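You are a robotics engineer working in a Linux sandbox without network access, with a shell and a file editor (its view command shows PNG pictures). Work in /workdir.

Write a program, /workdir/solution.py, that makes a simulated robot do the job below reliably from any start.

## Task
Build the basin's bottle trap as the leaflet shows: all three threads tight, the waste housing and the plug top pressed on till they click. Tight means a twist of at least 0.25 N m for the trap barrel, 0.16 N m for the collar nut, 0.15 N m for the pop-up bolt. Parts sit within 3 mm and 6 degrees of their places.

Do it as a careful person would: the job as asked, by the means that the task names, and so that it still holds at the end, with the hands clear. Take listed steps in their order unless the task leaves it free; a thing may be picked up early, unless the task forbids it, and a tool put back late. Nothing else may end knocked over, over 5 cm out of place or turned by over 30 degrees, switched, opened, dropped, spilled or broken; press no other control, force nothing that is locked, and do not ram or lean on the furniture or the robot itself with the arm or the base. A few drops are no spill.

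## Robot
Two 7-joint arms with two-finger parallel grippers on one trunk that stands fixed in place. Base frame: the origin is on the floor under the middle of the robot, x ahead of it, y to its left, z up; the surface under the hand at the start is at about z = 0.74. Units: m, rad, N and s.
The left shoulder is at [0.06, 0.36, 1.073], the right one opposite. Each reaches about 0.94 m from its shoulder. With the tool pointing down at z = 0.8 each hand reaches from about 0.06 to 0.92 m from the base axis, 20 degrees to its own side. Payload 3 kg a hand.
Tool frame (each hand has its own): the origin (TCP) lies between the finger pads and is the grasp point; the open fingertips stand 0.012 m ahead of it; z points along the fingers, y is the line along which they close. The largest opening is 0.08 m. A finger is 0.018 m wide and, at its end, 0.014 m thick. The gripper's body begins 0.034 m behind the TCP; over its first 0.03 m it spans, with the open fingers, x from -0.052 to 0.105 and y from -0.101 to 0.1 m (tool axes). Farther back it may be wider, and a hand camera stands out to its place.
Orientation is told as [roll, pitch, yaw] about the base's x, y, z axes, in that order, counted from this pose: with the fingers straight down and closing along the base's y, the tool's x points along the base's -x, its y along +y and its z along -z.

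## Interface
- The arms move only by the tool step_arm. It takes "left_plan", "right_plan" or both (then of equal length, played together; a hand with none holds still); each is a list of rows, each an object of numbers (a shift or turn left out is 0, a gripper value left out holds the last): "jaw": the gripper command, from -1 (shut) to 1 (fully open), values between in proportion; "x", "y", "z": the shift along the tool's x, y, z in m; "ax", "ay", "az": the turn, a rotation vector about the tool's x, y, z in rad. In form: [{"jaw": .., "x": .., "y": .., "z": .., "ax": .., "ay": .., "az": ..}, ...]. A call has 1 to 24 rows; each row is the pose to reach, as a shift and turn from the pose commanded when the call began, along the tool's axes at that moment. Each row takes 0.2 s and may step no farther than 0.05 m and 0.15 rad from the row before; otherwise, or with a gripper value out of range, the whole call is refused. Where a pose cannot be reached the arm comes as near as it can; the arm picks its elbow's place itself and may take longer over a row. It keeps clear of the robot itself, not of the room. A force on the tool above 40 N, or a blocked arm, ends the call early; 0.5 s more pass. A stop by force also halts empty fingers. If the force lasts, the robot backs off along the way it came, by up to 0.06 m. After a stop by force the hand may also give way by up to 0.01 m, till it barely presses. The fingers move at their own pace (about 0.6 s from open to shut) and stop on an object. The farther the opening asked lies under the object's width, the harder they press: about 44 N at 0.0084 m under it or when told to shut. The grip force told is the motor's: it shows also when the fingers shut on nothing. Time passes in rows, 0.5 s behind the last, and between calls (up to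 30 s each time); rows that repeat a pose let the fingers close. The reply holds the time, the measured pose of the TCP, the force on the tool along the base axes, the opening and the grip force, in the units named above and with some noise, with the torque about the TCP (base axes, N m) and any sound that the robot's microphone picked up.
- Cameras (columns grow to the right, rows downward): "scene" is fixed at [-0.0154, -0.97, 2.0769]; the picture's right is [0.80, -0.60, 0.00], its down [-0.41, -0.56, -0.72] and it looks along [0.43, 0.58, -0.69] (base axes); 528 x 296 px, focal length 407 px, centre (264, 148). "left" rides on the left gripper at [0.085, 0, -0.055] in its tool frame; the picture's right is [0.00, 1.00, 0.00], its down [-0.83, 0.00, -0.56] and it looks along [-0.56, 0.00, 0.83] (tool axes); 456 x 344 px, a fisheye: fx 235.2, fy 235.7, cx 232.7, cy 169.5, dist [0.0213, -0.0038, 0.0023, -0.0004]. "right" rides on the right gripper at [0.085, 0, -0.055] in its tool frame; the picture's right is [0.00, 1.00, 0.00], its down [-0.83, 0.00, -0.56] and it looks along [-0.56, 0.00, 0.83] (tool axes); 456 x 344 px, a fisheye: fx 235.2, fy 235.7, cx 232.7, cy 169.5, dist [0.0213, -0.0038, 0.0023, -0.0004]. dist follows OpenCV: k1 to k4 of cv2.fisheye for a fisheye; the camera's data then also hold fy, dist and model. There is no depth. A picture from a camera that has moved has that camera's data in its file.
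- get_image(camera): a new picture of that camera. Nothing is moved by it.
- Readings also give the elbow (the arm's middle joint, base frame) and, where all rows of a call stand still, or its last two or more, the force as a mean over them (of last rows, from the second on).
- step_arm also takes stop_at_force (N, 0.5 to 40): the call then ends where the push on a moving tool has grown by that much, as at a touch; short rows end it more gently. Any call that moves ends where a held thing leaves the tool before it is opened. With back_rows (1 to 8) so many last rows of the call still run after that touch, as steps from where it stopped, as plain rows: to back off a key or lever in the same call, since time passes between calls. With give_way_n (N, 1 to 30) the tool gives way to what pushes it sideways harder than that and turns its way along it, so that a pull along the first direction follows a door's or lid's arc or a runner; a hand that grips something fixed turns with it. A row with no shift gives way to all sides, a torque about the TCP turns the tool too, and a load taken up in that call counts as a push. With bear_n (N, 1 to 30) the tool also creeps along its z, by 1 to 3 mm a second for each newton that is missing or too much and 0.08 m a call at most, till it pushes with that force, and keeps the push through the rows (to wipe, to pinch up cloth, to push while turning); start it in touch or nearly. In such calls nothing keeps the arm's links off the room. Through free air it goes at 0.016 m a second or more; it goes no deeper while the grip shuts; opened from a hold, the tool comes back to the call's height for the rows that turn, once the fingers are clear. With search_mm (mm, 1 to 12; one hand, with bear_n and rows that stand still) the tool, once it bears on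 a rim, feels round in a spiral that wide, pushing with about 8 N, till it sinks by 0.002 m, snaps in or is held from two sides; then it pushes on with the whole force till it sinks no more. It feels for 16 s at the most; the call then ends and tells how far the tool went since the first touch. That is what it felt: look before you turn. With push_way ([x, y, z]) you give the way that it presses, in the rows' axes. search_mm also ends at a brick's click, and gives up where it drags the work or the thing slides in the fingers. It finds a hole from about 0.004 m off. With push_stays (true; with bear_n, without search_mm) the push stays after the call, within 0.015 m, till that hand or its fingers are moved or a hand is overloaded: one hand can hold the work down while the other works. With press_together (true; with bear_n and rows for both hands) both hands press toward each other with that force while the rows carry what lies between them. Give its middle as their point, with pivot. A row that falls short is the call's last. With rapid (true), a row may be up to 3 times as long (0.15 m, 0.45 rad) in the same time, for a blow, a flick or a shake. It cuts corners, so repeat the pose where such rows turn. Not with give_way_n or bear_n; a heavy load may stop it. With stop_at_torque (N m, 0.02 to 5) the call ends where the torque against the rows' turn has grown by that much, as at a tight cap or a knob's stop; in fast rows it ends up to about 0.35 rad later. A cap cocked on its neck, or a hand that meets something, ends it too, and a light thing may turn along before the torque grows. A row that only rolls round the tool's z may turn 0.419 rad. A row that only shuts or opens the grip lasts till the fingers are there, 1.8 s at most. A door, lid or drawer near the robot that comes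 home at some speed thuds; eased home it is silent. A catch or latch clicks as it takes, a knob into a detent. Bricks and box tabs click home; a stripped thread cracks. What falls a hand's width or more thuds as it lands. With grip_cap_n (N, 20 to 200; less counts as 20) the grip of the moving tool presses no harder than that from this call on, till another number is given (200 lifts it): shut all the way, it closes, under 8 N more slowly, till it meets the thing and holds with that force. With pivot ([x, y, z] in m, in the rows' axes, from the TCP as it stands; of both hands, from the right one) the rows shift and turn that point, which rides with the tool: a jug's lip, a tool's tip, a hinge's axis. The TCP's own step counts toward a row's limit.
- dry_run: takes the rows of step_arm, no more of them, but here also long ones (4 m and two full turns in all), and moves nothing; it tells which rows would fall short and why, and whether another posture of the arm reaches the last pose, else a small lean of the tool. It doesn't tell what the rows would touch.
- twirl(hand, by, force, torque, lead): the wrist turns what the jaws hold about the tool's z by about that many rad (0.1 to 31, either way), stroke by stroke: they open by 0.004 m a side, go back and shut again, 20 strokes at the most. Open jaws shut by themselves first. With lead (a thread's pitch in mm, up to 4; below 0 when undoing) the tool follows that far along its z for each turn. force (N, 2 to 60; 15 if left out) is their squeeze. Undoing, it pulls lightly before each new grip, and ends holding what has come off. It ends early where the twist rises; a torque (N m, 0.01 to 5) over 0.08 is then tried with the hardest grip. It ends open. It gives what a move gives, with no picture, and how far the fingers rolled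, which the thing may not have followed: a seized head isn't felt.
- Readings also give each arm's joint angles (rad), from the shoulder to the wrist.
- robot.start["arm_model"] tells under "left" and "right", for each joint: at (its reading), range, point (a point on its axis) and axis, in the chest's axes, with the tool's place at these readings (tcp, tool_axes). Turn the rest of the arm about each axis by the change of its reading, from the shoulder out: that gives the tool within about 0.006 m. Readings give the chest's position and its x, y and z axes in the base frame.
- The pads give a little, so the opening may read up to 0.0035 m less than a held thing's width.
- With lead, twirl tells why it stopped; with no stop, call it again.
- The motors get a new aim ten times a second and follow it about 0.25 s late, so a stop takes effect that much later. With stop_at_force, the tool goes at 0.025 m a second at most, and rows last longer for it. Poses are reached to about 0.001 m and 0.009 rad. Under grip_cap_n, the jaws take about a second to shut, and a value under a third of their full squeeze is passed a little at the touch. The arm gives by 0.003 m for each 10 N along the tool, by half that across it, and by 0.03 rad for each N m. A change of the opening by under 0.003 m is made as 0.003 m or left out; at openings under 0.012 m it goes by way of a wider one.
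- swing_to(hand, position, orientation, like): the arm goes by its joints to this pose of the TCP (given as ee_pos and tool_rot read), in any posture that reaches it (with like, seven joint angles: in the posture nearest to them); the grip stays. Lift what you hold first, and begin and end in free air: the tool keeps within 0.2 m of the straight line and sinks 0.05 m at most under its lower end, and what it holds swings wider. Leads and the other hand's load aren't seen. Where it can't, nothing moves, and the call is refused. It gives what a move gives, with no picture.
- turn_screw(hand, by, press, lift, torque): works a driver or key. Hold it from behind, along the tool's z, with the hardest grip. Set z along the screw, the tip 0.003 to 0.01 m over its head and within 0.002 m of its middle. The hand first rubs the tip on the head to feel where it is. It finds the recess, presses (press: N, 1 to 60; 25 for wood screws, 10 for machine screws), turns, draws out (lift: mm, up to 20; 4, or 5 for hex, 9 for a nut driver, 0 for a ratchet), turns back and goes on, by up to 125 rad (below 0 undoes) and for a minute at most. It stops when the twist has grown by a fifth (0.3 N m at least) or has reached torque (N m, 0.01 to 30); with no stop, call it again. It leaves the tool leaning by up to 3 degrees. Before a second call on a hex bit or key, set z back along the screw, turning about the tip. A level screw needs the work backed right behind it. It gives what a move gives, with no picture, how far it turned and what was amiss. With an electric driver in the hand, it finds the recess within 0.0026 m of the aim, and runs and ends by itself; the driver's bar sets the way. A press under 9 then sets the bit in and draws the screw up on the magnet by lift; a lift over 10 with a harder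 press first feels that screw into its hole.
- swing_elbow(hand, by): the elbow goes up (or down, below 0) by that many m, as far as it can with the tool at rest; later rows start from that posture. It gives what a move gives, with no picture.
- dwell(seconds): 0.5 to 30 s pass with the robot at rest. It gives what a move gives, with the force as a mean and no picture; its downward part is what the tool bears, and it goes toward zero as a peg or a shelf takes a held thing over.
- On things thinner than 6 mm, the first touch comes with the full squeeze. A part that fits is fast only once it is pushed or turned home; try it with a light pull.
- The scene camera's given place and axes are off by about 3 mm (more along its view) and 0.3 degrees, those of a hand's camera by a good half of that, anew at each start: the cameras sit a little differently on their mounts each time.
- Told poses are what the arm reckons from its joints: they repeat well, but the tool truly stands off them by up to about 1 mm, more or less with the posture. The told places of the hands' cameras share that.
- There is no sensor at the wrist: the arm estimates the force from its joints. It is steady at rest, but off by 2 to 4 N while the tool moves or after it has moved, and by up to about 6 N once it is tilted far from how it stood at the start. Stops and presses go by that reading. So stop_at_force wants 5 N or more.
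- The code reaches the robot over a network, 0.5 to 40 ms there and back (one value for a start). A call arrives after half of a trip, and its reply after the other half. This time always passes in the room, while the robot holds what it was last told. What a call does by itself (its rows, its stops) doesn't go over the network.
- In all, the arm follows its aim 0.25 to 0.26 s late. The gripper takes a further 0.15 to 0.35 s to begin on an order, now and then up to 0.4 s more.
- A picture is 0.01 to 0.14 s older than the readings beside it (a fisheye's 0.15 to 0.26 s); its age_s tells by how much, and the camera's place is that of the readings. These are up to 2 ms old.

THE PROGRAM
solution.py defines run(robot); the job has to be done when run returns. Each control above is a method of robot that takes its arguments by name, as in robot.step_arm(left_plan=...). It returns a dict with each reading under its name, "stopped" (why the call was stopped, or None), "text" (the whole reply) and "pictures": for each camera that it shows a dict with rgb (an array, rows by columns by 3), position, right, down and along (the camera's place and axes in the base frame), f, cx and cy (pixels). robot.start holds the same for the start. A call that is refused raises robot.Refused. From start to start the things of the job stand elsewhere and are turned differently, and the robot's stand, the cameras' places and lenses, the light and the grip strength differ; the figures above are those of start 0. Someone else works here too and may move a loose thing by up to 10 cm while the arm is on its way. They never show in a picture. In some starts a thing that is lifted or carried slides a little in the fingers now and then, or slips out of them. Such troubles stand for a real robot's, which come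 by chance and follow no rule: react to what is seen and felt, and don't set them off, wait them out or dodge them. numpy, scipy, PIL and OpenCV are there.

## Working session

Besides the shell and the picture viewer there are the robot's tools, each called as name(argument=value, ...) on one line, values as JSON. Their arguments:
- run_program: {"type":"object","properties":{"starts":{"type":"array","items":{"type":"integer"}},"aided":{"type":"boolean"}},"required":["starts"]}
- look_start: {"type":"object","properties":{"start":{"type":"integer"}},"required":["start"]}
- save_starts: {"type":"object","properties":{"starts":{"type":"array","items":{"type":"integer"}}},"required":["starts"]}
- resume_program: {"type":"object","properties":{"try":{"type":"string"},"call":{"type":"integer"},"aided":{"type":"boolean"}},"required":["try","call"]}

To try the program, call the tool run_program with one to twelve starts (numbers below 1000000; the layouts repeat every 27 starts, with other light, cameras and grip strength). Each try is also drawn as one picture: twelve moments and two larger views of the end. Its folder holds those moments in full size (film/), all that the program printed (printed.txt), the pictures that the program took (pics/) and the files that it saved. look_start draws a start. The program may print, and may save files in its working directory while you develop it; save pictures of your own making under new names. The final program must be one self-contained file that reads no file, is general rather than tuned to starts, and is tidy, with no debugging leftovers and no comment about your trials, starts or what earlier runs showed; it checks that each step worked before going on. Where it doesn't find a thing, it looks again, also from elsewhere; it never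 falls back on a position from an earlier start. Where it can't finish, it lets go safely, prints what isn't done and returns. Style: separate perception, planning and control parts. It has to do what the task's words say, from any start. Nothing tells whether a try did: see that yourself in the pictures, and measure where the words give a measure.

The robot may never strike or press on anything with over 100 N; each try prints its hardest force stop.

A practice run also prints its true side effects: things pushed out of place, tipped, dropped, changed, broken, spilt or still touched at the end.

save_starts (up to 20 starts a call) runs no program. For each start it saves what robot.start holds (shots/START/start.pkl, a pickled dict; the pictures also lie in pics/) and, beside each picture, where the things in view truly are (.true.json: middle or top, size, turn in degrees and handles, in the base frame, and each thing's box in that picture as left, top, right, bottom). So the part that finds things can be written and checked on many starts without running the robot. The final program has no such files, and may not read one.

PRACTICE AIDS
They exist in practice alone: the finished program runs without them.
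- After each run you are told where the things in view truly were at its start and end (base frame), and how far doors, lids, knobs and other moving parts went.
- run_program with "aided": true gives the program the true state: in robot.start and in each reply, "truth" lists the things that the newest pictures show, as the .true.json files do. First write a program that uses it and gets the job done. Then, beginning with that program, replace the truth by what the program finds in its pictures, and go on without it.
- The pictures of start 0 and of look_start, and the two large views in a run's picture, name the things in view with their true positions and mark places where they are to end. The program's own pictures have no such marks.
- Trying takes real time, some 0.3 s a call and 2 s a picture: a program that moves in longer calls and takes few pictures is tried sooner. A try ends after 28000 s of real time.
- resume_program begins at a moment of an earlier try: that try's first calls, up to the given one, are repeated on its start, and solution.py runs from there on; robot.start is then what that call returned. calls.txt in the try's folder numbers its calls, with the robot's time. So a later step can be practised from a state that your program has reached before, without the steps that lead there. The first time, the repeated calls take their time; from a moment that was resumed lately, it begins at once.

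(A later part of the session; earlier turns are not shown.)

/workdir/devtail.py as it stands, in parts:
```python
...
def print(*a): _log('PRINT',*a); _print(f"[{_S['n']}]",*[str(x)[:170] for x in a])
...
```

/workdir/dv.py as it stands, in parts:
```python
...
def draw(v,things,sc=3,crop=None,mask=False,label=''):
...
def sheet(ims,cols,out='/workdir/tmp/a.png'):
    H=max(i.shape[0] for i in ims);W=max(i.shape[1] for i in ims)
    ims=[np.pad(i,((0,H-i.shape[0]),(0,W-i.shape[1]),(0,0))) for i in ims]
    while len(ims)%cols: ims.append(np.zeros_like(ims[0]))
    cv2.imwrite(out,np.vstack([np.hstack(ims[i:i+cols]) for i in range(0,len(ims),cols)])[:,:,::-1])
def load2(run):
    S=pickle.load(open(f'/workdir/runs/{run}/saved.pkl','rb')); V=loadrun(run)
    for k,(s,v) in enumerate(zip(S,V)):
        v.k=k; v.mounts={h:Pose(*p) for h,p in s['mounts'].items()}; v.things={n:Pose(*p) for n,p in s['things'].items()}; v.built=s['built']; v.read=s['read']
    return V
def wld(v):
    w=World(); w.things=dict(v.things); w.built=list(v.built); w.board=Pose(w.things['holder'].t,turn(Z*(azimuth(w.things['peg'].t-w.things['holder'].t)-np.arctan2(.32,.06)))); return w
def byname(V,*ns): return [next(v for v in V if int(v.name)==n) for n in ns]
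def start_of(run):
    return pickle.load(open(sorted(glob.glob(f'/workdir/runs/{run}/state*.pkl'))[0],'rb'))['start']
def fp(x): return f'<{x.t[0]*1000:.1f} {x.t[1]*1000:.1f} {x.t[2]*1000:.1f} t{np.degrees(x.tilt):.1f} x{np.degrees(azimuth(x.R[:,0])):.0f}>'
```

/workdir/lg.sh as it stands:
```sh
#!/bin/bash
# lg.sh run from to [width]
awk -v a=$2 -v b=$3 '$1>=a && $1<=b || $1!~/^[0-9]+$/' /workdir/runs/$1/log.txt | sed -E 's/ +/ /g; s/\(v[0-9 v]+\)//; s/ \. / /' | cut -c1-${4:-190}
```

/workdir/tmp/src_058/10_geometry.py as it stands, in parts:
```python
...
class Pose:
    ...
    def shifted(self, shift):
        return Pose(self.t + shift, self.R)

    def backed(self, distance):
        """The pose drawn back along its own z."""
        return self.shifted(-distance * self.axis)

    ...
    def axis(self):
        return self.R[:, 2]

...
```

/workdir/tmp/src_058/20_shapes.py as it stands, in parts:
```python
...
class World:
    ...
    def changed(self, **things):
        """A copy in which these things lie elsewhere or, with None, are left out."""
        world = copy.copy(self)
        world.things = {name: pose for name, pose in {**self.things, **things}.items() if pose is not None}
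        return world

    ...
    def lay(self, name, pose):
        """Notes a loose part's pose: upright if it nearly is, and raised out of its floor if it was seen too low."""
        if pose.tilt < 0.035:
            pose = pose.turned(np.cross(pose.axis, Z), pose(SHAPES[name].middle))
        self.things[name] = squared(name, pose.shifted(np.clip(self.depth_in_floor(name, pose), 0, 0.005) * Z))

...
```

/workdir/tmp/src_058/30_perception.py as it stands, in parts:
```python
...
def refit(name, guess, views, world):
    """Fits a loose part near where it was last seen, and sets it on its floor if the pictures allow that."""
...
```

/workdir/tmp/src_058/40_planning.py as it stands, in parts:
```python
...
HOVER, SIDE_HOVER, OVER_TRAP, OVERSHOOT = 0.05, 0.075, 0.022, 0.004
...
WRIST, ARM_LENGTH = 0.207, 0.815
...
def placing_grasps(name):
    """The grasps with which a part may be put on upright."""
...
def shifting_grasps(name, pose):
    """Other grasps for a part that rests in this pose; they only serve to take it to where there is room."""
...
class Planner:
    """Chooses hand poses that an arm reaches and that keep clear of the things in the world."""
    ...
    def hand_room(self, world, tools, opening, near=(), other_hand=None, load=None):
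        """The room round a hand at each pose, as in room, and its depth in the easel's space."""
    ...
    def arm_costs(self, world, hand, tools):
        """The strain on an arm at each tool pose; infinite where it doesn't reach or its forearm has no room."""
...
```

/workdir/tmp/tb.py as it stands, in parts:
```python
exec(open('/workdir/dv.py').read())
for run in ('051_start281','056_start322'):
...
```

```bash
cd /workdir; ./lg.sh 058_start330 140 215 190 | grep -v '_leave\|look_at\|swing' | head -60; echo; ./lg.sh 058_start327 150 166 190 | grep -v '_leave\|look_at\|swing' | head; echo; ./lg.sh 058_start328 395 410 190 | grep -v '_leave\|look_at\|swing' | head -14
```

```text
 141 252 grip left 0.04 200 -> None w0.0391 f36.3 
 143 254 fit_held barrel <-65.7 0.0 33.6 t115.0 x-67>  -> (0.4006 <-65.4 0.2 33.9 t115.1 x-67>) d[0.0002, 0.0002, 0.0003] a0.004 mid[0.6474, 0.3208, 0.8019] TRUTH [0.648, 0.323, 0.802] t92 y
 143 254 hold_as left <-65.4 0.2 33.9 t115.1 x-67>
 143 254 put_on left barrel [24]
 143 254 travel left <737.6 -33.1 905.7 t115.1 x46>
 147 261 travel left <737.0 -30.9 905.7 t115.1 x0>
 150 264 fit_held barrel <-65.4 0.2 33.9 t115.1 x-67>  -> (0.4256 <-65.7 0.2 33.7 t115.1 x-67>) d[-0.0002, -0.0, -0.0002] a0.002 mid[0.7521, -0.0187, 0.8681] TRUTH [0.753, -0.019, 0.866] t2 
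 150 264 hold_as left <-65.7 0.2 33.7 t115.1 x-67>
 150 264 fit_slid barrel <-65.4 0.2 33.9 t115.1 x-67>  -> (0.5138 <-69.9 0.2 37.3 t116.9 x-66>) d[-0.0045, -0.0, 0.0034] a0.030 mid[0.7524, -0.0186, 0.8631] TRUTH [0.753, -0.019, 0.866] t2 y
 150 264 travel right <777.2 -96.0 941.2 t146.0 x-60> 0.08
 155 278 fit_slid barrel <-65.4 0.2 33.9 t115.1 x-67>  -> (0.4566 <-69.4 -0.3 37.6 t117.4 x-65>) d[-0.0039, -0.0004, 0.0037] a0.040 mid[0.7526, -0.0184, 0.8636] TRUTH [0.753, -0.019, 0.865] 
 155 278 fit_held barrel <-65.4 0.2 33.9 t115.1 x-67>  -> (0.3881 <-65.7 0.2 33.9 t115.2 x-67>) d[-0.0003, 0.0, -0.0] a0.002 mid[0.7522, -0.0187, 0.868] TRUTH [0.753, -0.019, 0.865] t1 y44.0
 155 278 aim_at base  ((barrel <739.7 -31.4 832.7 t0.2 x91>) (barrel <739.6 -31.1 832.1 t0.3 x45>)) -> False <739.8 -31.2 747.6 t0.1 x-0>TRUTH [0.74, -0.03, 0.776] t0 y-89.0 
 155 278 lower left <737.2 -31.0 874.8 t115.1 x0> 0.003 0.0018
 156 282 feel left <737.2 -31.0 880.8 t115.1 x0> -> 0.0009256 at<737.7 -31.2 881.5 t115.3 x0> F[-1.8, -0.2, -0.3] 
 159 286 feel left <737.2 -31.0 870.8 t115.1 x0> 0.003 -> 0.006943 at<737.3 -31.1 877.7 t115.4 x-0> F[-1.4, 0.0, 0.1] 
 159 286 sink left <737.2 -31.0 874.8 t115.1 x0> 0.006 0.004 -> 0.002941 
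 161 288 feel left <738.5 -31.0 880.8 t115.1 x0> -> 0.0006177 at<738.5 -31.4 880.3 t115.2 x0> F[-2.8, -2.1, -1.3] 
 164 291 feel left <738.5 -31.0 870.8 t115.1 x0> 0.003 -> 0.006986 at<738.4 -30.2 877.7 t114.5 x0> F[-1.6, -0.4, 1.0] 
 164 291 sink left <738.5 -31.0 874.8 t115.1 x0> 0.006 0.004 -> 0.002941 
 166 293 feel left <735.9 -31.0 880.8 t115.1 x0> -> 0.001084 at<736.7 -30.7 880.1 t115.1 x-0> F[-0.9, -0.8, -1.6] 
 169 297 feel left <735.9 -31.0 870.8 t115.1 x0> 0.003 -> 0.007059 at<736.3 -30.7 877.8 t115.2 x1> F[-1.6, -0.7, 0.6] 
 169 297 sink left <735.9 -31.0 874.8 t115.1 x0> 0.006 0.004 -> 0.003041 
 171 298 feel left <737.8 -29.9 880.8 t115.1 x0> -> 0.0006258 at<737.9 -30.3 881.2 t115.6 x0> F[-2.2, -0.3, -0.5] 
 174 302 feel left <737.8 -29.9 870.8 t115.1 x0> 0.003 -> 0.006751 at<738.2 -29.9 877.5 t114.9 x0> F[-1.6, -2.6, 0.5] 
 174 302 sink left <737.8 -29.9 874.8 t115.1 x0> 0.006 0.004 -> 0.002741 
 176 304 feel left <736.5 -32.1 880.8 t115.1 x0> -> 0.0004647 at<736.7 -31.7 880.9 t115.0 x-1> F[-2.2, 0.6, -2.0] 
 179 307 feel left <736.5 -32.1 870.8 t115.1 x0> 0.003 -> 0.007057 at<737.0 -32.0 877.8 t115.0 x-0> F[-1.5, 1.0, 1.0] 
 179 307 sink left <736.5 -32.1 874.8 t115.1 x0> 0.006 0.004 -> 0.003041 
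 181 309 feel left <736.5 -29.9 880.8 t115.1 x0> -> 0.001732 at<736.4 -31.5 881.3 t115.3 x1> F[-2.7, 0.3, -0.6] 
 185 313 feel left <736.5 -29.9 870.8 t115.1 x0> 0.003 -> 0.006874 at<737.2 -29.8 877.6 t115.0 x0> F[-1.0, -0.4, 0.6] 
 185 313 sink left <736.5 -29.9 874.8 t115.1 x0> 0.006 0.004 -> 0.002841 
 187 315 feel left <737.8 -32.1 880.8 t115.1 x0> -> 0.0006502 at<737.9 -32.2 881.4 t114.9 x-0> F[-2.0, -0.9, -0.9] 
 190 319 feel left <737.8 -32.1 870.8 t115.1 x0> 0.003 -> 0.006883 at<738.4 -31.6 877.6 t115.0 x0> F[-1.1, 0.3, 0.2] 
 190 319 sink left <737.8 -32.1 874.8 t115.1 x0> 0.006 0.004 -> 0.002841 
 192 320 feel left <739.4 -29.7 880.8 t115.1 x0> -> 0.0006325 at<739.3 -30.2 881.1 t115.3 x1> F[-1.4, -0.9, 0.0] 
 195 324 feel left <739.4 -29.7 870.8 t115.1 x0> 0.003 -> 0.006842 at<739.4 -29.8 877.6 t114.8 x0> F[-2.3, 0.4, -0.6] 
 195 324 sink left <739.4 -29.7 874.8 t115.1 x0> 0.006 0.004 -> 0.002841 
 197 326 feel left <734.9 -32.3 880.8 t115.1 x0> -> 0.001051 at<735.6 -31.6 881.2 t114.9 x-1> F[0.7, 1.2, -1.8] 
 201 330 feel left <734.9 -32.3 870.8 t115.1 x0> 0.003 -> 0.006947 at<735.2 -32.2 877.7 t115.3 x0> F[0.7, 2.9, 0.5] 
 201 330 sink left <734.9 -32.3 874.8 t115.1 x0> 0.006 0.004 -> 0.002941 
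 203 332 feel left <737.2 -28.4 880.8 t115.1 x0> -> 0.003571 at<737.4 -30.4 883.7 t114.8 x1> F[-1.5, -1.2, -1.5] 
 203 332 PRINT While fitting the barrel: something is in the part's way
 203 332 recover
 204 334 set_down left
 204 334 travel left <679.1 311.9 849.2 t180.0 x60>
 208 344 feel left <679.1 311.9 813.2 t180.0 x60> 0.003 -> 0.008764 at<678.9 311.8 822.0 t179.9 x60> F[-0.2, 2.6, 1.2] 
 208 344 let_go left 0.049
 211 347 refit barrel <640.8 254.4 778.1 t93.0 x143>  -> (0.09888 <641.5 248.3 778.1 t93.0 x147>) mid[0.6465, 0.2877, 0.7733] TRUTH [0.656, 0.302, 0.773] t93 y-170.0 
 211 347 PRINT While fitting the barrel: the barrel did not stay where it was put
 211 347 recover
 211 347 relocate barrel <640.8 254.4 778.1 t93.0 x143>
 211 347 find barrel <640.8 254.4 778.1 t93.0 x143>
 211 347 travel left <690.0 330.5 930.2 t180.0 x60> 0.08
 215 350 travel left <615.1 310.4 930.2 t180.0 x150> 0.08

 150 237 feel left <788.8 147.8 777.2 t173.7 x-112> -> 0.001455 at<789.0 147.5 778.6 t173.4 x-111> F[-1.4, 0.6, 1.7] 
 153 240 grip left 0.04 200 -> None w0.0388 f42.0 
 155 242 fit_held barrel <-69.5 0.0 3.0 t90.0 x-90>  -> (0.4527 <-70.3 -0.3 4.0 t90.4 x-90>) d[-0.0008, -0.0003, 0.001] a0.007 mid[0.8175, 0.1736, 0.8023] TRUTH [0.818, 0.173, 0.802] t93 y-2
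 155 242 hold_as left <-70.3 -0.3 4.0 t90.4 x-90>
 155 242 put_on left barrel [24]
 155 242 travel left <737.1 72.6 902.3 t90.4 x-18>
 158 249 PRINT While fitting the barrel: the left arm fell short of its aim
 158 249 recover
 159 250 set_down left
 159 250 travel left <787.4 174.0 807.9 t173.5 x-111>

 396 600 fit_held washer <0.0 16.8 15.9 t179.4 x60>  -> (0.6579 <0.0 16.8 16.0 t179.1 x60>) d[0.0, -0.0, 0.0001] a0.005 mid[0.7384, -0.0307, 0.934] TRUTH [0.739, -0.03, 0.935] t0 y34.0 
 396 600 hold_as left <0.0 16.8 16.0 t179.1 x60>
 396 600 fit_slid washer <0.0 16.8 15.9 t179.4 x60>  -> (0.659 <0.0 16.8 16.1 t178.6 x60>) d[-0.0, -0.0, 0.0001] a0.014 mid[0.7384, -0.0307, 0.9339] TRUTH [0.739, -0.03, 0.935] t0 y34.0 
 396 600 aim_at tube  ((washer <739.0 -29.9 929.1 t0.7 x-46>) (washer <738.4 -30.7 930.6 t0.3 x-1>)) -> True <739.3 -29.8 809.9 t0.3 x-0>TRUTH [0.739, -0.03, 0.859] t0 y-153.0 
 396 600 hook_over left <724.2 -21.9 920.1 t179.1 x60> <738.9 -30.0 904.2 t0.0 x0>
 398 603 feel left <728.1 -24.0 936.4 t170.2 x60> -> 0.00186 at<726.7 -22.9 936.1 t171.1 x60> F[-0.1, 0.0, -0.6] 
 400 605 feel left <728.1 -24.0 926.4 t170.2 x60> 0.003 -> 0.002692 at<726.2 -22.9 927.9 t170.8 x60> F[0.0, -0.6, 0.6] 
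 400 605 sink left <728.1 -24.0 926.4 t170.2 x60> 0.01 0 -> 0.001485 
 401 607 feel left <726.6 -23.2 925.4 t170.2 x60> 0.002 -> 0.002139 at<724.5 -22.6 925.3 t170.1 x60> F[-0.4, 0.8, 0.3] 
 402 608 feel left <725.3 -22.5 922.1 t175.3 x60> 0.002 -> 0.002797 at<727.5 -23.9 923.1 t173.4 x60> F[-0.7, 0.1, 0.6] 
 403 609 PRINT While fitting the washer: the left arm fell short of its aim
 403 609 recover
 404 610 set_down left
 404 610 travel left <649.9 187.4 793.9 t179.1 x60>
```

```bash
cd /workdir; ./lg.sh 058_start335 148 200 190 | grep -v '_leave\|look_at\|swing' | grep -v '   refit\|travel right' | tail -n +8 | head -40; cat > tmp/t.py <<'EOF'
exec(open('/workdir/dv.py').read())
V=load2('058_start335'); v=byname(V,121)[0] if any(int(x.name)==121 for x in V) else None
v=[x for x in V if int(x.name)<=118][-1]; w=wld(v); P=Planner(start_of('058_start335'))
s,p=refit('barrel',w.things['barrel'],[x for x in V if int(x.name)<=118][-2:],w); w.lay('barrel',p); print(fp(w.things['barrel']))
print({k:fp(p) for k,p in w.things.items() if k in('peg','tube','sieve','washer')})
pose=w.things['barrel']; rest=w.changed(barrel=None); alone=w.changed(**dict.fromkeys(set(w.things)-{'barrel'}))
rows=[]
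for kind,G in(('place',placing_grasps('barrel')),('shift',shifting_grasps('barrel',pose))):
    for g in G:
        t=pose@g.tool
        if t.axis[2]>-0.4: continue
        way=[t,t.shifted(0.03*Z),*map(t.backed,(0.005,0.011,0.02,HOVER))]
        ti,wi,ea=P.hand_room(rest,way,g.opening,['barrel']); own=P.hand_room(alone,[t],g.opening,['barrel'])[0][0]
        ac=P.arm_costs(rest,'left',[way[0],way[-1]]); d=np.linalg.norm(t.backed(WRIST).t-P.arms['left'].shoulder)
        rows.append((min(ti.min(),wi.min(),own),kind,fp(g.tool),g.width,round(ti.min()*1e3,1),round(wi.min()*1e3,1),round(own*1e3,1),round(ea.max()*1e3),np.round(ac,1),round(d,3),round(t.axis[2],2)))
for r in sorted(rows,key=lambda r:-r[0]):
    if r[0]>-0.004 and (np.isfinite(r[8]).all() or r[0]>0): print(*r[1:])
sheet([draw(x,{'barrel':pose},1.6) for x in [x for x in V if int(x.name)<=118][-2:]],2)
EOF
python tmp/t.py
```

```text
 154 265 refit barrel <841.6 296.1 778.6 t94.5 x37>  -> (0.5735 <842.0 296.7 777.3 t93.9 x37>) mid[0.8751, 0.2765, 0.7671] TRUTH [0.877, 0.276, 0.77] t94 y36.0 
 154 265 refit barrel <842.0 296.7 777.3 t93.9 x37>  -> (0.5807 <842.1 296.7 777.2 t93.9 x37>) mid[0.8751, 0.2765, 0.7669] TRUTH [0.877, 0.276, 0.77] t94 y36.0 
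 154 265 refit barrel <842.0 296.7 777.3 t93.0 x-144>  -> (0.346 <842.6 296.6 776.7 t94.1 x-146>) mid[0.8487, 0.2573, 0.7724] TRUTH [0.877, 0.276, 0.77] t94 y36.0 
 154 265 to_trap barrel -> Carry(7.0 left G<-8.2 4.7 69.5 t90.0 x-30>w0.04) 
 154 265 move_aside barrel
 154 265 inspect barrel
 154 265 to_free_spot -> Carry(7.0 left G<-8.2 4.7 69.5 t90.0 x-30>w0.04) 
 154 265 travel left <836.0 200.5 864.6 t146.7 x-55> 0.0464 (barrel)
 159 279 refit barrel <842.1 296.7 777.8 t93.9 x37>  -> (0.5986 <843.3 295.2 778.2 t94.4 x36>) mid[0.8762, 0.2749, 0.7679] TRUTH [0.877, 0.276, 0.77] t94 y36.0 
 159 279 travel left <856.9 218.4 822.8 t146.7 x-55> 0.0464 (barrel)
 162 282 refit barrel <843.3 295.2 778.2 t94.4 x36>  -> (0.5806 <843.5 295.6 777.9 t94.5 x37>) mid[0.8768, 0.2757, 0.7684] TRUTH [0.877, 0.276, 0.77] t94 y36.0 
 162 282 take left barrel G<-8.2 4.7 69.5 t90.0 x-30>w0.04
 165 288 feel left <878.4 234.8 780.0 t142.4 x-55> -> 0.001062 at<878.2 234.8 781.0 t142.3 x-55> F[-0.6, 1.2, 2.6] 
 167 290 grip left 0.04 200 -> None w0.0385 f40.5 
 169 292 fit_held barrel <-69.5 0.0 9.5 t90.0 x-90>  -> (0.4165 <-69.9 0.1 9.5 t89.6 x-91>) d[-0.0004, 0.0001, 0.0] a0.008 mid[0.8759, 0.2767, 0.7968] TRUTH [0.876, 0.276, 0.798] t94 y37.0 
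 169 292 hold_as left <-69.9 0.1 9.5 t89.6 x-91>
 169 292 set_down left [76]
 169 292 travel left <686.2 261.1 847.9 t89.6 x127>
 170 292 TEXT left hand would fall short: row 22, 23, 24 (row 22: joint 2, 7 at its end (1 is at the shoulder); short by 0.008 m and 0.785 rad; another posture of the arm reaches the last po
 171 292 TEXT left hand would fall short: row 22, 23, 24 (row 22: joint 2, 7 at its end (1 is at the shoulder); short by 0.006 m and 0.559 rad; another posture of the arm reaches the last po
 172 292 TEXT left hand would fall short: row 22, 23, 24 (row 22: joint 2, 7 at its end (1 is at the shoulder); short by 0.004 m and 0.332 rad; another posture of the arm reaches the last po
 176 308 PRINT While fitting the barrel: the left arm fell short of its aim
 176 308 recover
 176 308 set_down left
 176 308 travel left <711.2 170.1 851.0 t180.0 x-15>
 181 323 feel left <711.2 170.1 815.0 t180.0 x-15> 0.003 -> 0.003487 at<711.8 169.2 818.3 t179.6 x-15> F[0.0, -0.9, 4.3] 
 181 323 let_go left 0.0464
 184 326 refit barrel <644.1 186.5 778.1 t93.0 x77>  -> (0.1891 <643.8 184.8 778.1 t93.0 x76>) mid[0.6828, 0.1928, 0.7733] TRUTH [0.67, 0.193, 0.773] t93 y161.0 
 184 326 PRINT While fitting the barrel: the barrel did not stay where it was put
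 184 326 recover
 184 326 relocate barrel <644.1 186.5 778.1 t93.0 x77>
 184 326 find barrel <644.1 186.5 778.1 t93.0 x77>
 184 326 travel left <732.0 163.9 930.2 t180.0 x-15> 0.08
 188 330 travel left <693.2 231.0 930.2 t180.0 x75> 0.08
 191 334 refit barrel <673.4 153.9 776.6 t93.2 x162>  -> (0.591 <674.0 154.2 777.9 t93.0 x162>) mid[0.6693, 0.1937, 0.7732] TRUTH [0.67, 0.193, 0.773] t93 y161.0 
 191 334 refit barrel <673.4 153.9 776.6 t93.0 x-18>  -> (0.4367 <673.1 154.7 778.0 t93.0 x-20>) mid[0.7015, 0.1824, 0.7732] TRUTH [0.67, 0.193, 0.773] t93 y161.0 
 191 334 refit barrel <673.3 154.4 776.2 t92.4 x-20>  -> (0.5135 <673.0 154.6 777.9 t93.2 x-21>) mid[0.7002, 0.1826, 0.7691] TRUTH [0.67, 0.193, 0.773] t93 y161.0 
 191 334 refit barrel <673.3 154.4 776.2 t93.0 x159>  -> (0.5904 <674.0 154.2 777.9 t93.0 x162>) mid[0.6693, 0.1937, 0.7732] TRUTH [0.67, 0.193, 0.773] t93 y161.0 
 191 334 search barrel  [0.549, 0.0481] [0.809, 0.3081] -> (0.591 <674.0 154.2 777.9 t93.0 x162>) mid[0.6693, 0.1937, 0.7732] TRUTH [0.67, 0.193, 0.773] t93 y161.0 cpu7
 191 334 ===== barrel real1400 cpu323
<842.8 296.7 778.0 t94.1 x36>
{'peg': '<798.2 289.0 748.0 t0.0 x0>', 'washer': '<764.7 170.8 748.1 t0.0 x-0>', 'tube': '<764.0 352.7 757.9 t91.1 x89>', 'sieve': '<739.6 -29.8 752.0 t0.1 x-0>'}
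shift <0.0 3.0 5.0 t90.0 x90> 0.058 8.7 12.1 4.7 0 [inf inf] 0.861 -0.93
shift <0.0 2.9 4.2 t75.0 x-90> 0.058 6.9 11.1 4.7 0 [inf inf] 0.827 -0.92
shift <0.0 3.0 5.0 t90.0 x-90> 0.058 8.7 12.1 4.7 0 [inf inf] 0.861 -0.93
shift <0.0 2.9 4.2 t75.0 x90> 0.058 6.9 11.1 4.7 0 [inf inf] 0.827 -0.92
place <0.0 2.9 71.8 t102.0 x-90> 0.04 7.5 50.0 3.5 0 [inf inf] 0.93 -0.9
place <-0.8 2.8 71.8 t102.0 x-75> 0.04 15.3 50.0 3.5 0 [inf inf] 0.892 -0.96
place <-1.5 2.5 71.8 t102.0 x-60> 0.04 6.3 50.0 3.5 6 [inf inf] 0.855 -0.95
place <0.0 2.7 73.7 t115.0 x-90> 0.04 6.4 50.0 3.1 0 [inf inf] 0.96 -0.82
place <-0.7 2.6 73.7 t115.0 x-75> 0.04 14.1 50.0 3.1 20 [inf inf] 0.925 -0.87
place <-1.4 2.4 73.7 t115.0 x-60> 0.04 5.2 50.0 3.1 25 [inf inf] 0.892 -0.86
shift <0.0 2.7 73.7 t115.0 x90> 0.04 6.4 50.0 3.1 0 [inf inf] 0.96 -0.82
shift <-0.7 2.6 73.7 t115.0 x105> 0.04 14.1 50.0 3.1 20 [inf inf] 0.925 -0.87
shift <-1.4 2.4 73.7 t115.0 x120> 0.04 5.2 50.0 3.1 25 [inf inf] 0.892 -0.86
shift <0.0 2.7 73.7 t115.0 x-90> 0.04 6.4 50.0 3.1 0 [inf inf] 0.96 -0.82
shift <-0.7 2.6 73.7 t115.0 x-75> 0.04 14.1 50.0 3.1 20 [inf inf] 0.925 -0.87
shift <-1.4 2.4 73.7 t115.0 x-60> 0.04 5.2 50.0 3.1 25 [inf inf] 0.892 -0.86
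place <2.5 9.2 69.5 t90.0 x-105> 0.04 4.6 50.0 2.8 0 [inf inf] 0.943 -0.81
place <0.0 5.9 73.7 t115.0 x-90> 0.04 9.4 50.0 2.8 0 [inf inf] 0.96 -0.82
place <0.0 8.6 73.7 t115.0 x-90> 0.04 11.9 50.0 2.8 0 [inf inf] 0.961 -0.82
place <0.0 6.4 71.8 t102.0 x-90> 0.04 10.7 50.0 2.8 0 [inf inf] 0.931 -0.9
place <0.0 9.3 71.8 t102.0 x-90> 0.04 13.5 50.0 2.8 0 [inf inf] 0.931 -0.9
place <0.0 3.0 69.5 t90.0 x-90> 0.04 9.1 50.0 2.8 0 [inf inf] 0.901 -0.93
place <0.0 6.5 69.5 t90.0 x-90> 0.04 12.3 50.0 2.8 0 [inf inf] 0.902 -0.93
place <0.0 9.5 69.5 t90.0 x-90> 0.04 15.1 50.0 2.8 0 [inf inf] 0.902 -0.93
place <-1.5 5.7 73.7 t115.0 x-75> 0.04 17.3 50.0 2.8 20 [inf inf] 0.925 -0.87
place <-2.2 8.3 73.7 t115.0 x-75> 0.04 20.0 50.0 2.8 20 [inf inf] 0.925 -0.87
place <-1.6 6.1 71.8 t102.0 x-75> 0.04 18.7 50.0 2.8 0 [inf inf] 0.892 -0.96
place <-2.4 9.0 71.8 t102.0 x-75> 0.04 21.6 50.0 2.8 0 [inf inf] 0.892 -0.96
place <-0.8 2.9 69.5 t90.0 x-75> 0.04 17.0 50.0 2.8 0 [inf inf] 0.86 -0.99
place <-1.7 6.3 69.5 t90.0 x-75> 0.04 20.4 50.0 2.8 0 [inf inf] 0.86 -0.99
place <-2.5 9.2 69.5 t90.0 x-75> 0.04 23.4 50.0 2.8 0 [inf inf] 0.861 -0.99
place <-2.9 5.1 73.7 t115.0 x-60> 0.04 8.3 50.0 2.8 24 [inf inf] 0.892 -0.86
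place <-4.3 7.5 73.7 t115.0 x-60> 0.04 11.0 50.0 2.8 23 [inf inf] 0.891 -0.86
place <-3.2 5.5 71.8 t102.0 x-60> 0.04 9.7 50.0 2.8 6 [inf inf] 0.854 -0.95
place <-4.6 8.0 71.8 t102.0 x-60> 0.04 12.6 50.0 2.8 7 [inf inf] 0.854 -0.95
place <-1.5 2.6 69.5 t90.0 x-60> 0.04 8.0 33.3 2.8 0 [inf inf] 0.821 -0.98
place <-3.2 5.6 69.5 t90.0 x-60> 0.04 11.4 50.0 2.8 0 [inf inf] 0.821 -0.98
place <-4.7 8.2 69.5 t90.0 x-60> 0.04 14.4 50.0 2.8 0 [inf inf] 0.82 -0.98
place <-6.6 6.6 71.8 t102.0 x-45> 0.04 3.0 14.4 2.8 13 [inf inf] 0.82 -0.87
place <-6.7 6.7 69.5 t90.0 x-45> 0.04 4.6 13.3 2.8 0 [inf inf] 0.784 -0.91
shift <0.0 5.9 73.7 t115.0 x90> 0.04 9.4 50.0 2.8 0 [inf inf] 0.96 -0.82
shift <0.0 3.0 69.5 t90.0 x90> 0.04 9.1 50.0 2.8 0 [inf inf] 0.901 -0.93
shift <0.0 6.5 69.5 t90.0 x90> 0.04 12.3 50.0 2.8 0 [inf inf] 0.902 -0.93
shift <-1.5 5.7 73.7 t115.0 x105> 0.04 17.3 50.0 2.8 20 [inf inf] 0.925 -0.87
shift <-0.8 2.9 69.5 t90.0 x105> 0.04 17.0 50.0 2.8 0 [inf inf] 0.86 -0.99
shift <-1.7 6.3 69.5 t90.0 x105> 0.04 20.4 50.0 2.8 0 [inf inf] 0.86 -0.99
shift <-2.9 5.1 73.7 t115.0 x120> 0.04 8.3 50.0 2.8 24 [inf inf] 0.892 -0.86
shift <-1.5 2.6 69.5 t90.0 x120> 0.04 8.0 33.3 2.8 0 [inf inf] 0.821 -0.98
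shift <-3.2 5.6 69.5 t90.0 x120> 0.04 11.4 50.0 2.8 0 [inf inf] 0.821 -0.98
shift <0.0 5.9 73.7 t115.0 x-90> 0.04 9.4 50.0 2.8 0 [inf inf] 0.96 -0.82
shift <0.0 3.0 69.5 t90.0 x-90> 0.04 9.1 50.0 2.8 0 [inf inf] 0.901 -0.93
shift <0.0 6.5 69.5 t90.0 x-90> 0.04 12.3 50.0 2.8 0 [inf inf] 0.902 -0.93
shift <-1.5 5.7 73.7 t115.0 x-75> 0.04 17.3 50.0 2.8 20 [inf inf] 0.925 -0.87
shift <-0.8 2.9 69.5 t90.0 x-75> 0.04 17.0 50.0 2.8 0 [inf inf] 0.86 -0.99
shift <-1.7 6.3 69.5 t90.0 x-75> 0.04 20.4 50.0 2.8 0 [inf inf] 0.86 -0.99
shift <-2.9 5.1 73.7 t115.0 x-60> 0.04 8.3 50.0 2.8 24 [inf inf] 0.892 -0.86
shift <-1.5 2.6 69.5 t90.0 x-60> 0.04 8.0 33.3 2.8 0 [inf inf] 0.821 -0.98
shift <-3.2 5.6 69.5 t90.0 x-60> 0.04 11.4 50.0 2.8 0 [inf inf] 0.821 -0.98
place <2.5 9.2 69.5 t90.0 x-105> 0.04 4.6 50.0 2.3 0 [inf inf] 0.943 -0.81
place <0.0 2.7 73.7 t115.0 x-90> 0.04 7.4 50.0 2.3 0 [inf inf] 0.96 -0.82
place <0.0 5.9 73.7 t115.0 x-90> 0.04 10.3 50.0 2.3 0 [inf inf] 0.96 -0.82
place <0.0 8.6 73.7 t115.0 x-90> 0.04 12.9 50.0 2.3 0 [inf inf] 0.961 -0.82
place <0.0 2.9 71.8 t102.0 x-90> 0.04 8.5 50.0 2.3 0 [inf inf] 0.93 -0.9
place <0.0 6.4 71.8 t102.0 x-90> 0.04 11.7 50.0 2.3 0 [inf inf] 0.931 -0.9
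place <0.0 9.3 71.8 t102.0 x-90> 0.04 14.4 50.0 2.3 0 [inf inf] 0.931 -0.9
place <0.0 3.0 69.5 t90.0 x-90> 0.04 10.0 50.0 2.3 0 [inf inf] 0.901 -0.93
place <0.0 6.5 69.5 t90.0 x-90> 0.04 13.3 50.0 2.3 0 [inf inf] 0.902 -0.93
place <0.0 9.5 69.5 t90.0 x-90> 0.04 16.1 50.0 2.3 0 [inf inf] 0.902 -0.93
place <-0.7 2.6 73.7 t115.0 x-75> 0.04 13.9 50.0 2.3 20 [inf inf] 0.925 -0.87
place <-1.5 5.7 73.7 t115.0 x-75> 0.04 17.0 50.0 2.3 20 [inf inf] 0.925 -0.87
place <-2.2 8.3 73.7 t115.0 x-75> 0.04 19.7 50.0 2.3 20 [inf inf] 0.925 -0.87
place <-0.8 2.8 71.8 t102.0 x-75> 0.04 15.1 50.0 2.3 0 [inf inf] 0.892 -0.96
place <-1.6 6.1 71.8 t102.0 x-75> 0.04 18.9 50.0 2.3 0 [inf inf] 0.892 -0.96
place <-2.4 9.0 71.8 t102.0 x-75> 0.04 21.8 50.0 2.3 0 [inf inf] 0.892 -0.96
place <-0.8 2.9 69.5 t90.0 x-75> 0.04 17.0 50.0 2.3 0 [inf inf] 0.86 -0.99
place <-1.7 6.3 69.5 t90.0 x-75> 0.04 20.5 50.0 2.3 0 [inf inf] 0.86 -0.99
place <-2.5 9.2 69.5 t90.0 x-75> 0.04 23.5 50.0 2.3 0 [inf inf] 0.861 -0.99
place <-1.4 2.4 73.7 t115.0 x-60> 0.04 5.6 50.0 2.3 25 [inf inf] 0.892 -0.86
place <-2.9 5.1 73.7 t115.0 x-60> 0.04 8.7 50.0 2.3 24 [inf inf] 0.892 -0.86
place <-4.3 7.5 73.7 t115.0 x-60> 0.04 11.4 50.0 2.3 23 [inf inf] 0.891 -0.86
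place <-1.5 2.5 71.8 t102.0 x-60> 0.04 6.8 50.0 2.3 6 [inf inf] 0.855 -0.95
place <-3.2 5.5 71.8 t102.0 x-60> 0.04 10.2 50.0 2.3 6 [inf inf] 0.854 -0.95
place <-4.6 8.0 71.8 t102.0 x-60> 0.04 13.1 50.0 2.3 7 [inf inf] 0.854 -0.95
place <-1.5 2.6 69.5 t90.0 x-60> 0.04 8.4 33.3 2.3 0 [inf inf] 0.821 -0.98
place <-3.2 5.6 69.5 t90.0 x-60> 0.04 11.9 50.0 2.3 0 [inf inf] 0.821 -0.98
place <-4.7 8.2 69.5 t90.0 x-60> 0.04 14.8 50.0 2.3 0 [inf inf] 0.82 -0.98
place <-6.1 6.1 73.7 t115.0 x-45> 0.04 2.6 15.6 2.3 31 [inf inf] 0.862 -0.79
place <-6.6 6.6 71.8 t102.0 x-45> 0.04 4.1 14.4 2.3 13 [inf inf] 0.82 -0.87
place <-4.6 4.6 69.5 t90.0 x-45> 0.04 3.0 11.6 2.3 0 [inf inf] 0.786 -0.91
place <-6.7 6.7 69.5 t90.0 x-45> 0.04 5.7 13.3 2.3 0 [inf inf] 0.784 -0.91
shift <0.0 2.7 73.7 t115.0 x90> 0.04 7.4 50.0 2.3 0 [inf inf] 0.96 -0.82
shift <0.0 5.9 73.7 t115.0 x90> 0.04 10.3 50.0 2.3 0 [inf inf] 0.96 -0.82
shift <0.0 3.0 69.5 t90.0 x90> 0.04 10.0 50.0 2.3 0 [inf inf] 0.901 -0.93
shift <0.0 6.5 69.5 t90.0 x90> 0.04 13.3 50.0 2.3 0 [inf inf] 0.902 -0.93
shift <-0.7 2.6 73.7 t115.0 x105> 0.04 13.9 50.0 2.3 20 [inf inf] 0.925 -0.87
shift <-1.5 5.7 73.7 t115.0 x105> 0.04 17.0 50.0 2.3 20 [inf inf] 0.925 -0.87
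shift <-0.8 2.9 69.5 t90.0 x105> 0.04 17.0 50.0 2.3 0 [inf inf] 0.86 -0.99
shift <-1.7 6.3 69.5 t90.0 x105> 0.04 20.5 50.0 2.3 0 [inf inf] 0.86 -0.99
shift <-1.4 2.4 73.7 t115.0 x120> 0.04 5.6 50.0 2.3 25 [inf inf] 0.892 -0.86
shift <-2.9 5.1 73.7 t115.0 x120> 0.04 8.7 50.0 2.3 24 [inf inf] 0.892 -0.86
shift <-1.5 2.6 69.5 t90.0 x120> 0.04 8.4 33.3 2.3 0 [inf inf] 0.821 -0.98
shift <-3.2 5.6 69.5 t90.0 x120> 0.04 11.9 50.0 2.3 0 [inf inf] 0.821 -0.98
shift <-4.6 4.6 69.5 t90.0 x135> 0.04 3.0 11.6 2.3 0 [0.9 0. ] 0.786 -0.91
shift <0.0 2.7 73.7 t115.0 x-90> 0.04 7.4 50.0 2.3 0 [inf inf] 0.96 -0.82
shift <0.0 5.9 73.7 t115.0 x-90> 0.04 10.3 50.0 2.3 0 [inf inf] 0.96 -0.82
shift <0.0 3.0 69.5 t90.0 x-90> 0.04 10.0 50.0 2.3 0 [inf inf] 0.901 -0.93
shift <0.0 6.5 69.5 t90.0 x-90> 0.04 13.3 50.0 2.3 0 [inf inf] 0.902 -0.93
shift <-0.7 2.6 73.7 t115.0 x-75> 0.04 13.9 50.0 2.3 20 [inf inf] 0.925 -0.87
shift <-1.5 5.7 73.7 t115.0 x-75> 0.04 17.0 50.0 2.3 20 [inf inf] 0.925 -0.87
shift <-0.8 2.9 69.5 t90.0 x-75> 0.04 17.0 50.0 2.3 0 [inf inf] 0.86 -0.99
shift <-1.7 6.3 69.5 t90.0 x-75> 0.04 20.5 50.0 2.3 0 [inf inf] 0.86 -0.99
shift <-1.4 2.4 73.7 t115.0 x-60> 0.04 5.6 50.0 2.3 25 [inf inf] 0.892 -0.86
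shift <-2.9 5.1 73.7 t115.0 x-60> 0.04 8.7 50.0 2.3 24 [inf inf] 0.892 -0.86
shift <-1.5 2.6 69.5 t90.0 x-60> 0.04 8.4 33.3 2.3 0 [inf inf] 0.821 -0.98
shift <-3.2 5.6 69.5 t90.0 x-60> 0.04 11.9 50.0 2.3 0 [inf inf] 0.821 -0.98
shift <-4.6 4.6 69.5 t90.0 x-45> 0.04 3.0 11.6 2.3 0 [inf inf] 0.786 -0.91
shift <52.0 3.0 37.0 t90.0 x180> 0.033 2.2 50.0 2.2 0 [inf inf] 0.92 -0.93
shift <52.0 3.0 37.0 t90.0 x-0> 0.033 2.2 50.0 2.2 0 [inf inf] 0.92 -0.93
shift <1.7 6.3 69.5 t90.0 x75> 0.04 2.1 50.0 2.1 0 [inf inf] 0.942 -0.81
shift <1.7 6.3 69.5 t90.0 x75> 0.04 2.1 50.0 2.1 0 [inf inf] 0.942 -0.81
place <1.7 6.3 69.5 t90.0 x-105> 0.04 2.1 50.0 2.1 0 [inf inf] 0.942 -0.81
place <1.7 6.3 69.5 t90.0 x-105> 0.04 2.1 50.0 2.1 0 [inf inf] 0.942 -0.81
shift <1.7 6.3 69.5 t90.0 x-105> 0.04 2.1 50.0 2.1 0 [inf inf] 0.942 -0.81
shift <1.7 6.3 69.5 t90.0 x-105> 0.04 2.1 50.0 2.1 0 [inf inf] 0.942 -0.81
place <-4.6 4.6 69.5 t90.0 x-45> 0.04 1.9 11.6 1.9 0 [inf inf] 0.786 -0.91
shift <-4.6 4.6 69.5 t90.0 x-45> 0.04 1.9 11.6 1.9 0 [inf inf] 0.786 -0.91
shift <-4.6 4.6 69.5 t90.0 x135> 0.04 1.9 11.6 1.9 0 [0.9 0. ] 0.786 -0.91
place <-6.1 6.1 73.7 t115.0 x-45> 0.04 1.5 15.6 1.5 31 [inf inf] 0.862 -0.79
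place <-4.5 4.5 71.8 t102.0 x-45> 0.04 1.5 12.2 1.5 12 [inf inf] 0.821 -0.87
shift <53.0 2.8 37.0 t90.0 x160> 0.033 1.0 50.0 1.0 0 [inf inf] 0.974 -0.76
shift <0.0 2.9 5.8 t105.0 x90> 0.058 9.1 14.4 0.9 0 [inf inf] 0.893 -0.88
shift <0.0 2.9 5.8 t105.0 x-90> 0.058 9.1 14.4 0.9 0 [inf inf] 0.893 -0.88
place <-4.5 4.5 71.8 t102.0 x-45> 0.04 0.3 12.2 0.3 12 [inf inf] 0.821 -0.87
place <-1.9 7.2 75.0 t128.0 x-75> 0.04 0.3 50.0 0.3 64 [inf inf] 0.956 -0.74
place <-1.9 7.2 75.0 t128.0 x-75> 0.04 0.3 50.0 0.3 64 [inf inf] 0.956 -0.74
place <-4.2 4.2 73.7 t115.0 x-45> 0.04 0.2 14.2 0.2 30 [inf inf] 0.863 -0.79
shift <-4.2 4.2 73.7 t115.0 x-45> 0.04 0.2 14.2 0.2 30 [inf inf] 0.863 -0.79
shift <-4.2 4.2 73.7 t115.0 x135> 0.04 0.2 14.2 0.2 8 [inf inf] 0.863 -0.79
shift <-2.1 2.1 69.5 t90.0 x135> 0.04 -0.2 9.6 -0.2 0 [1. 0.] 0.787 -0.91
shift <-2.1 2.1 69.5 t90.0 x135> 0.04 -1.3 9.6 -1.3 0 [1. 0.] 0.787 -0.91
```

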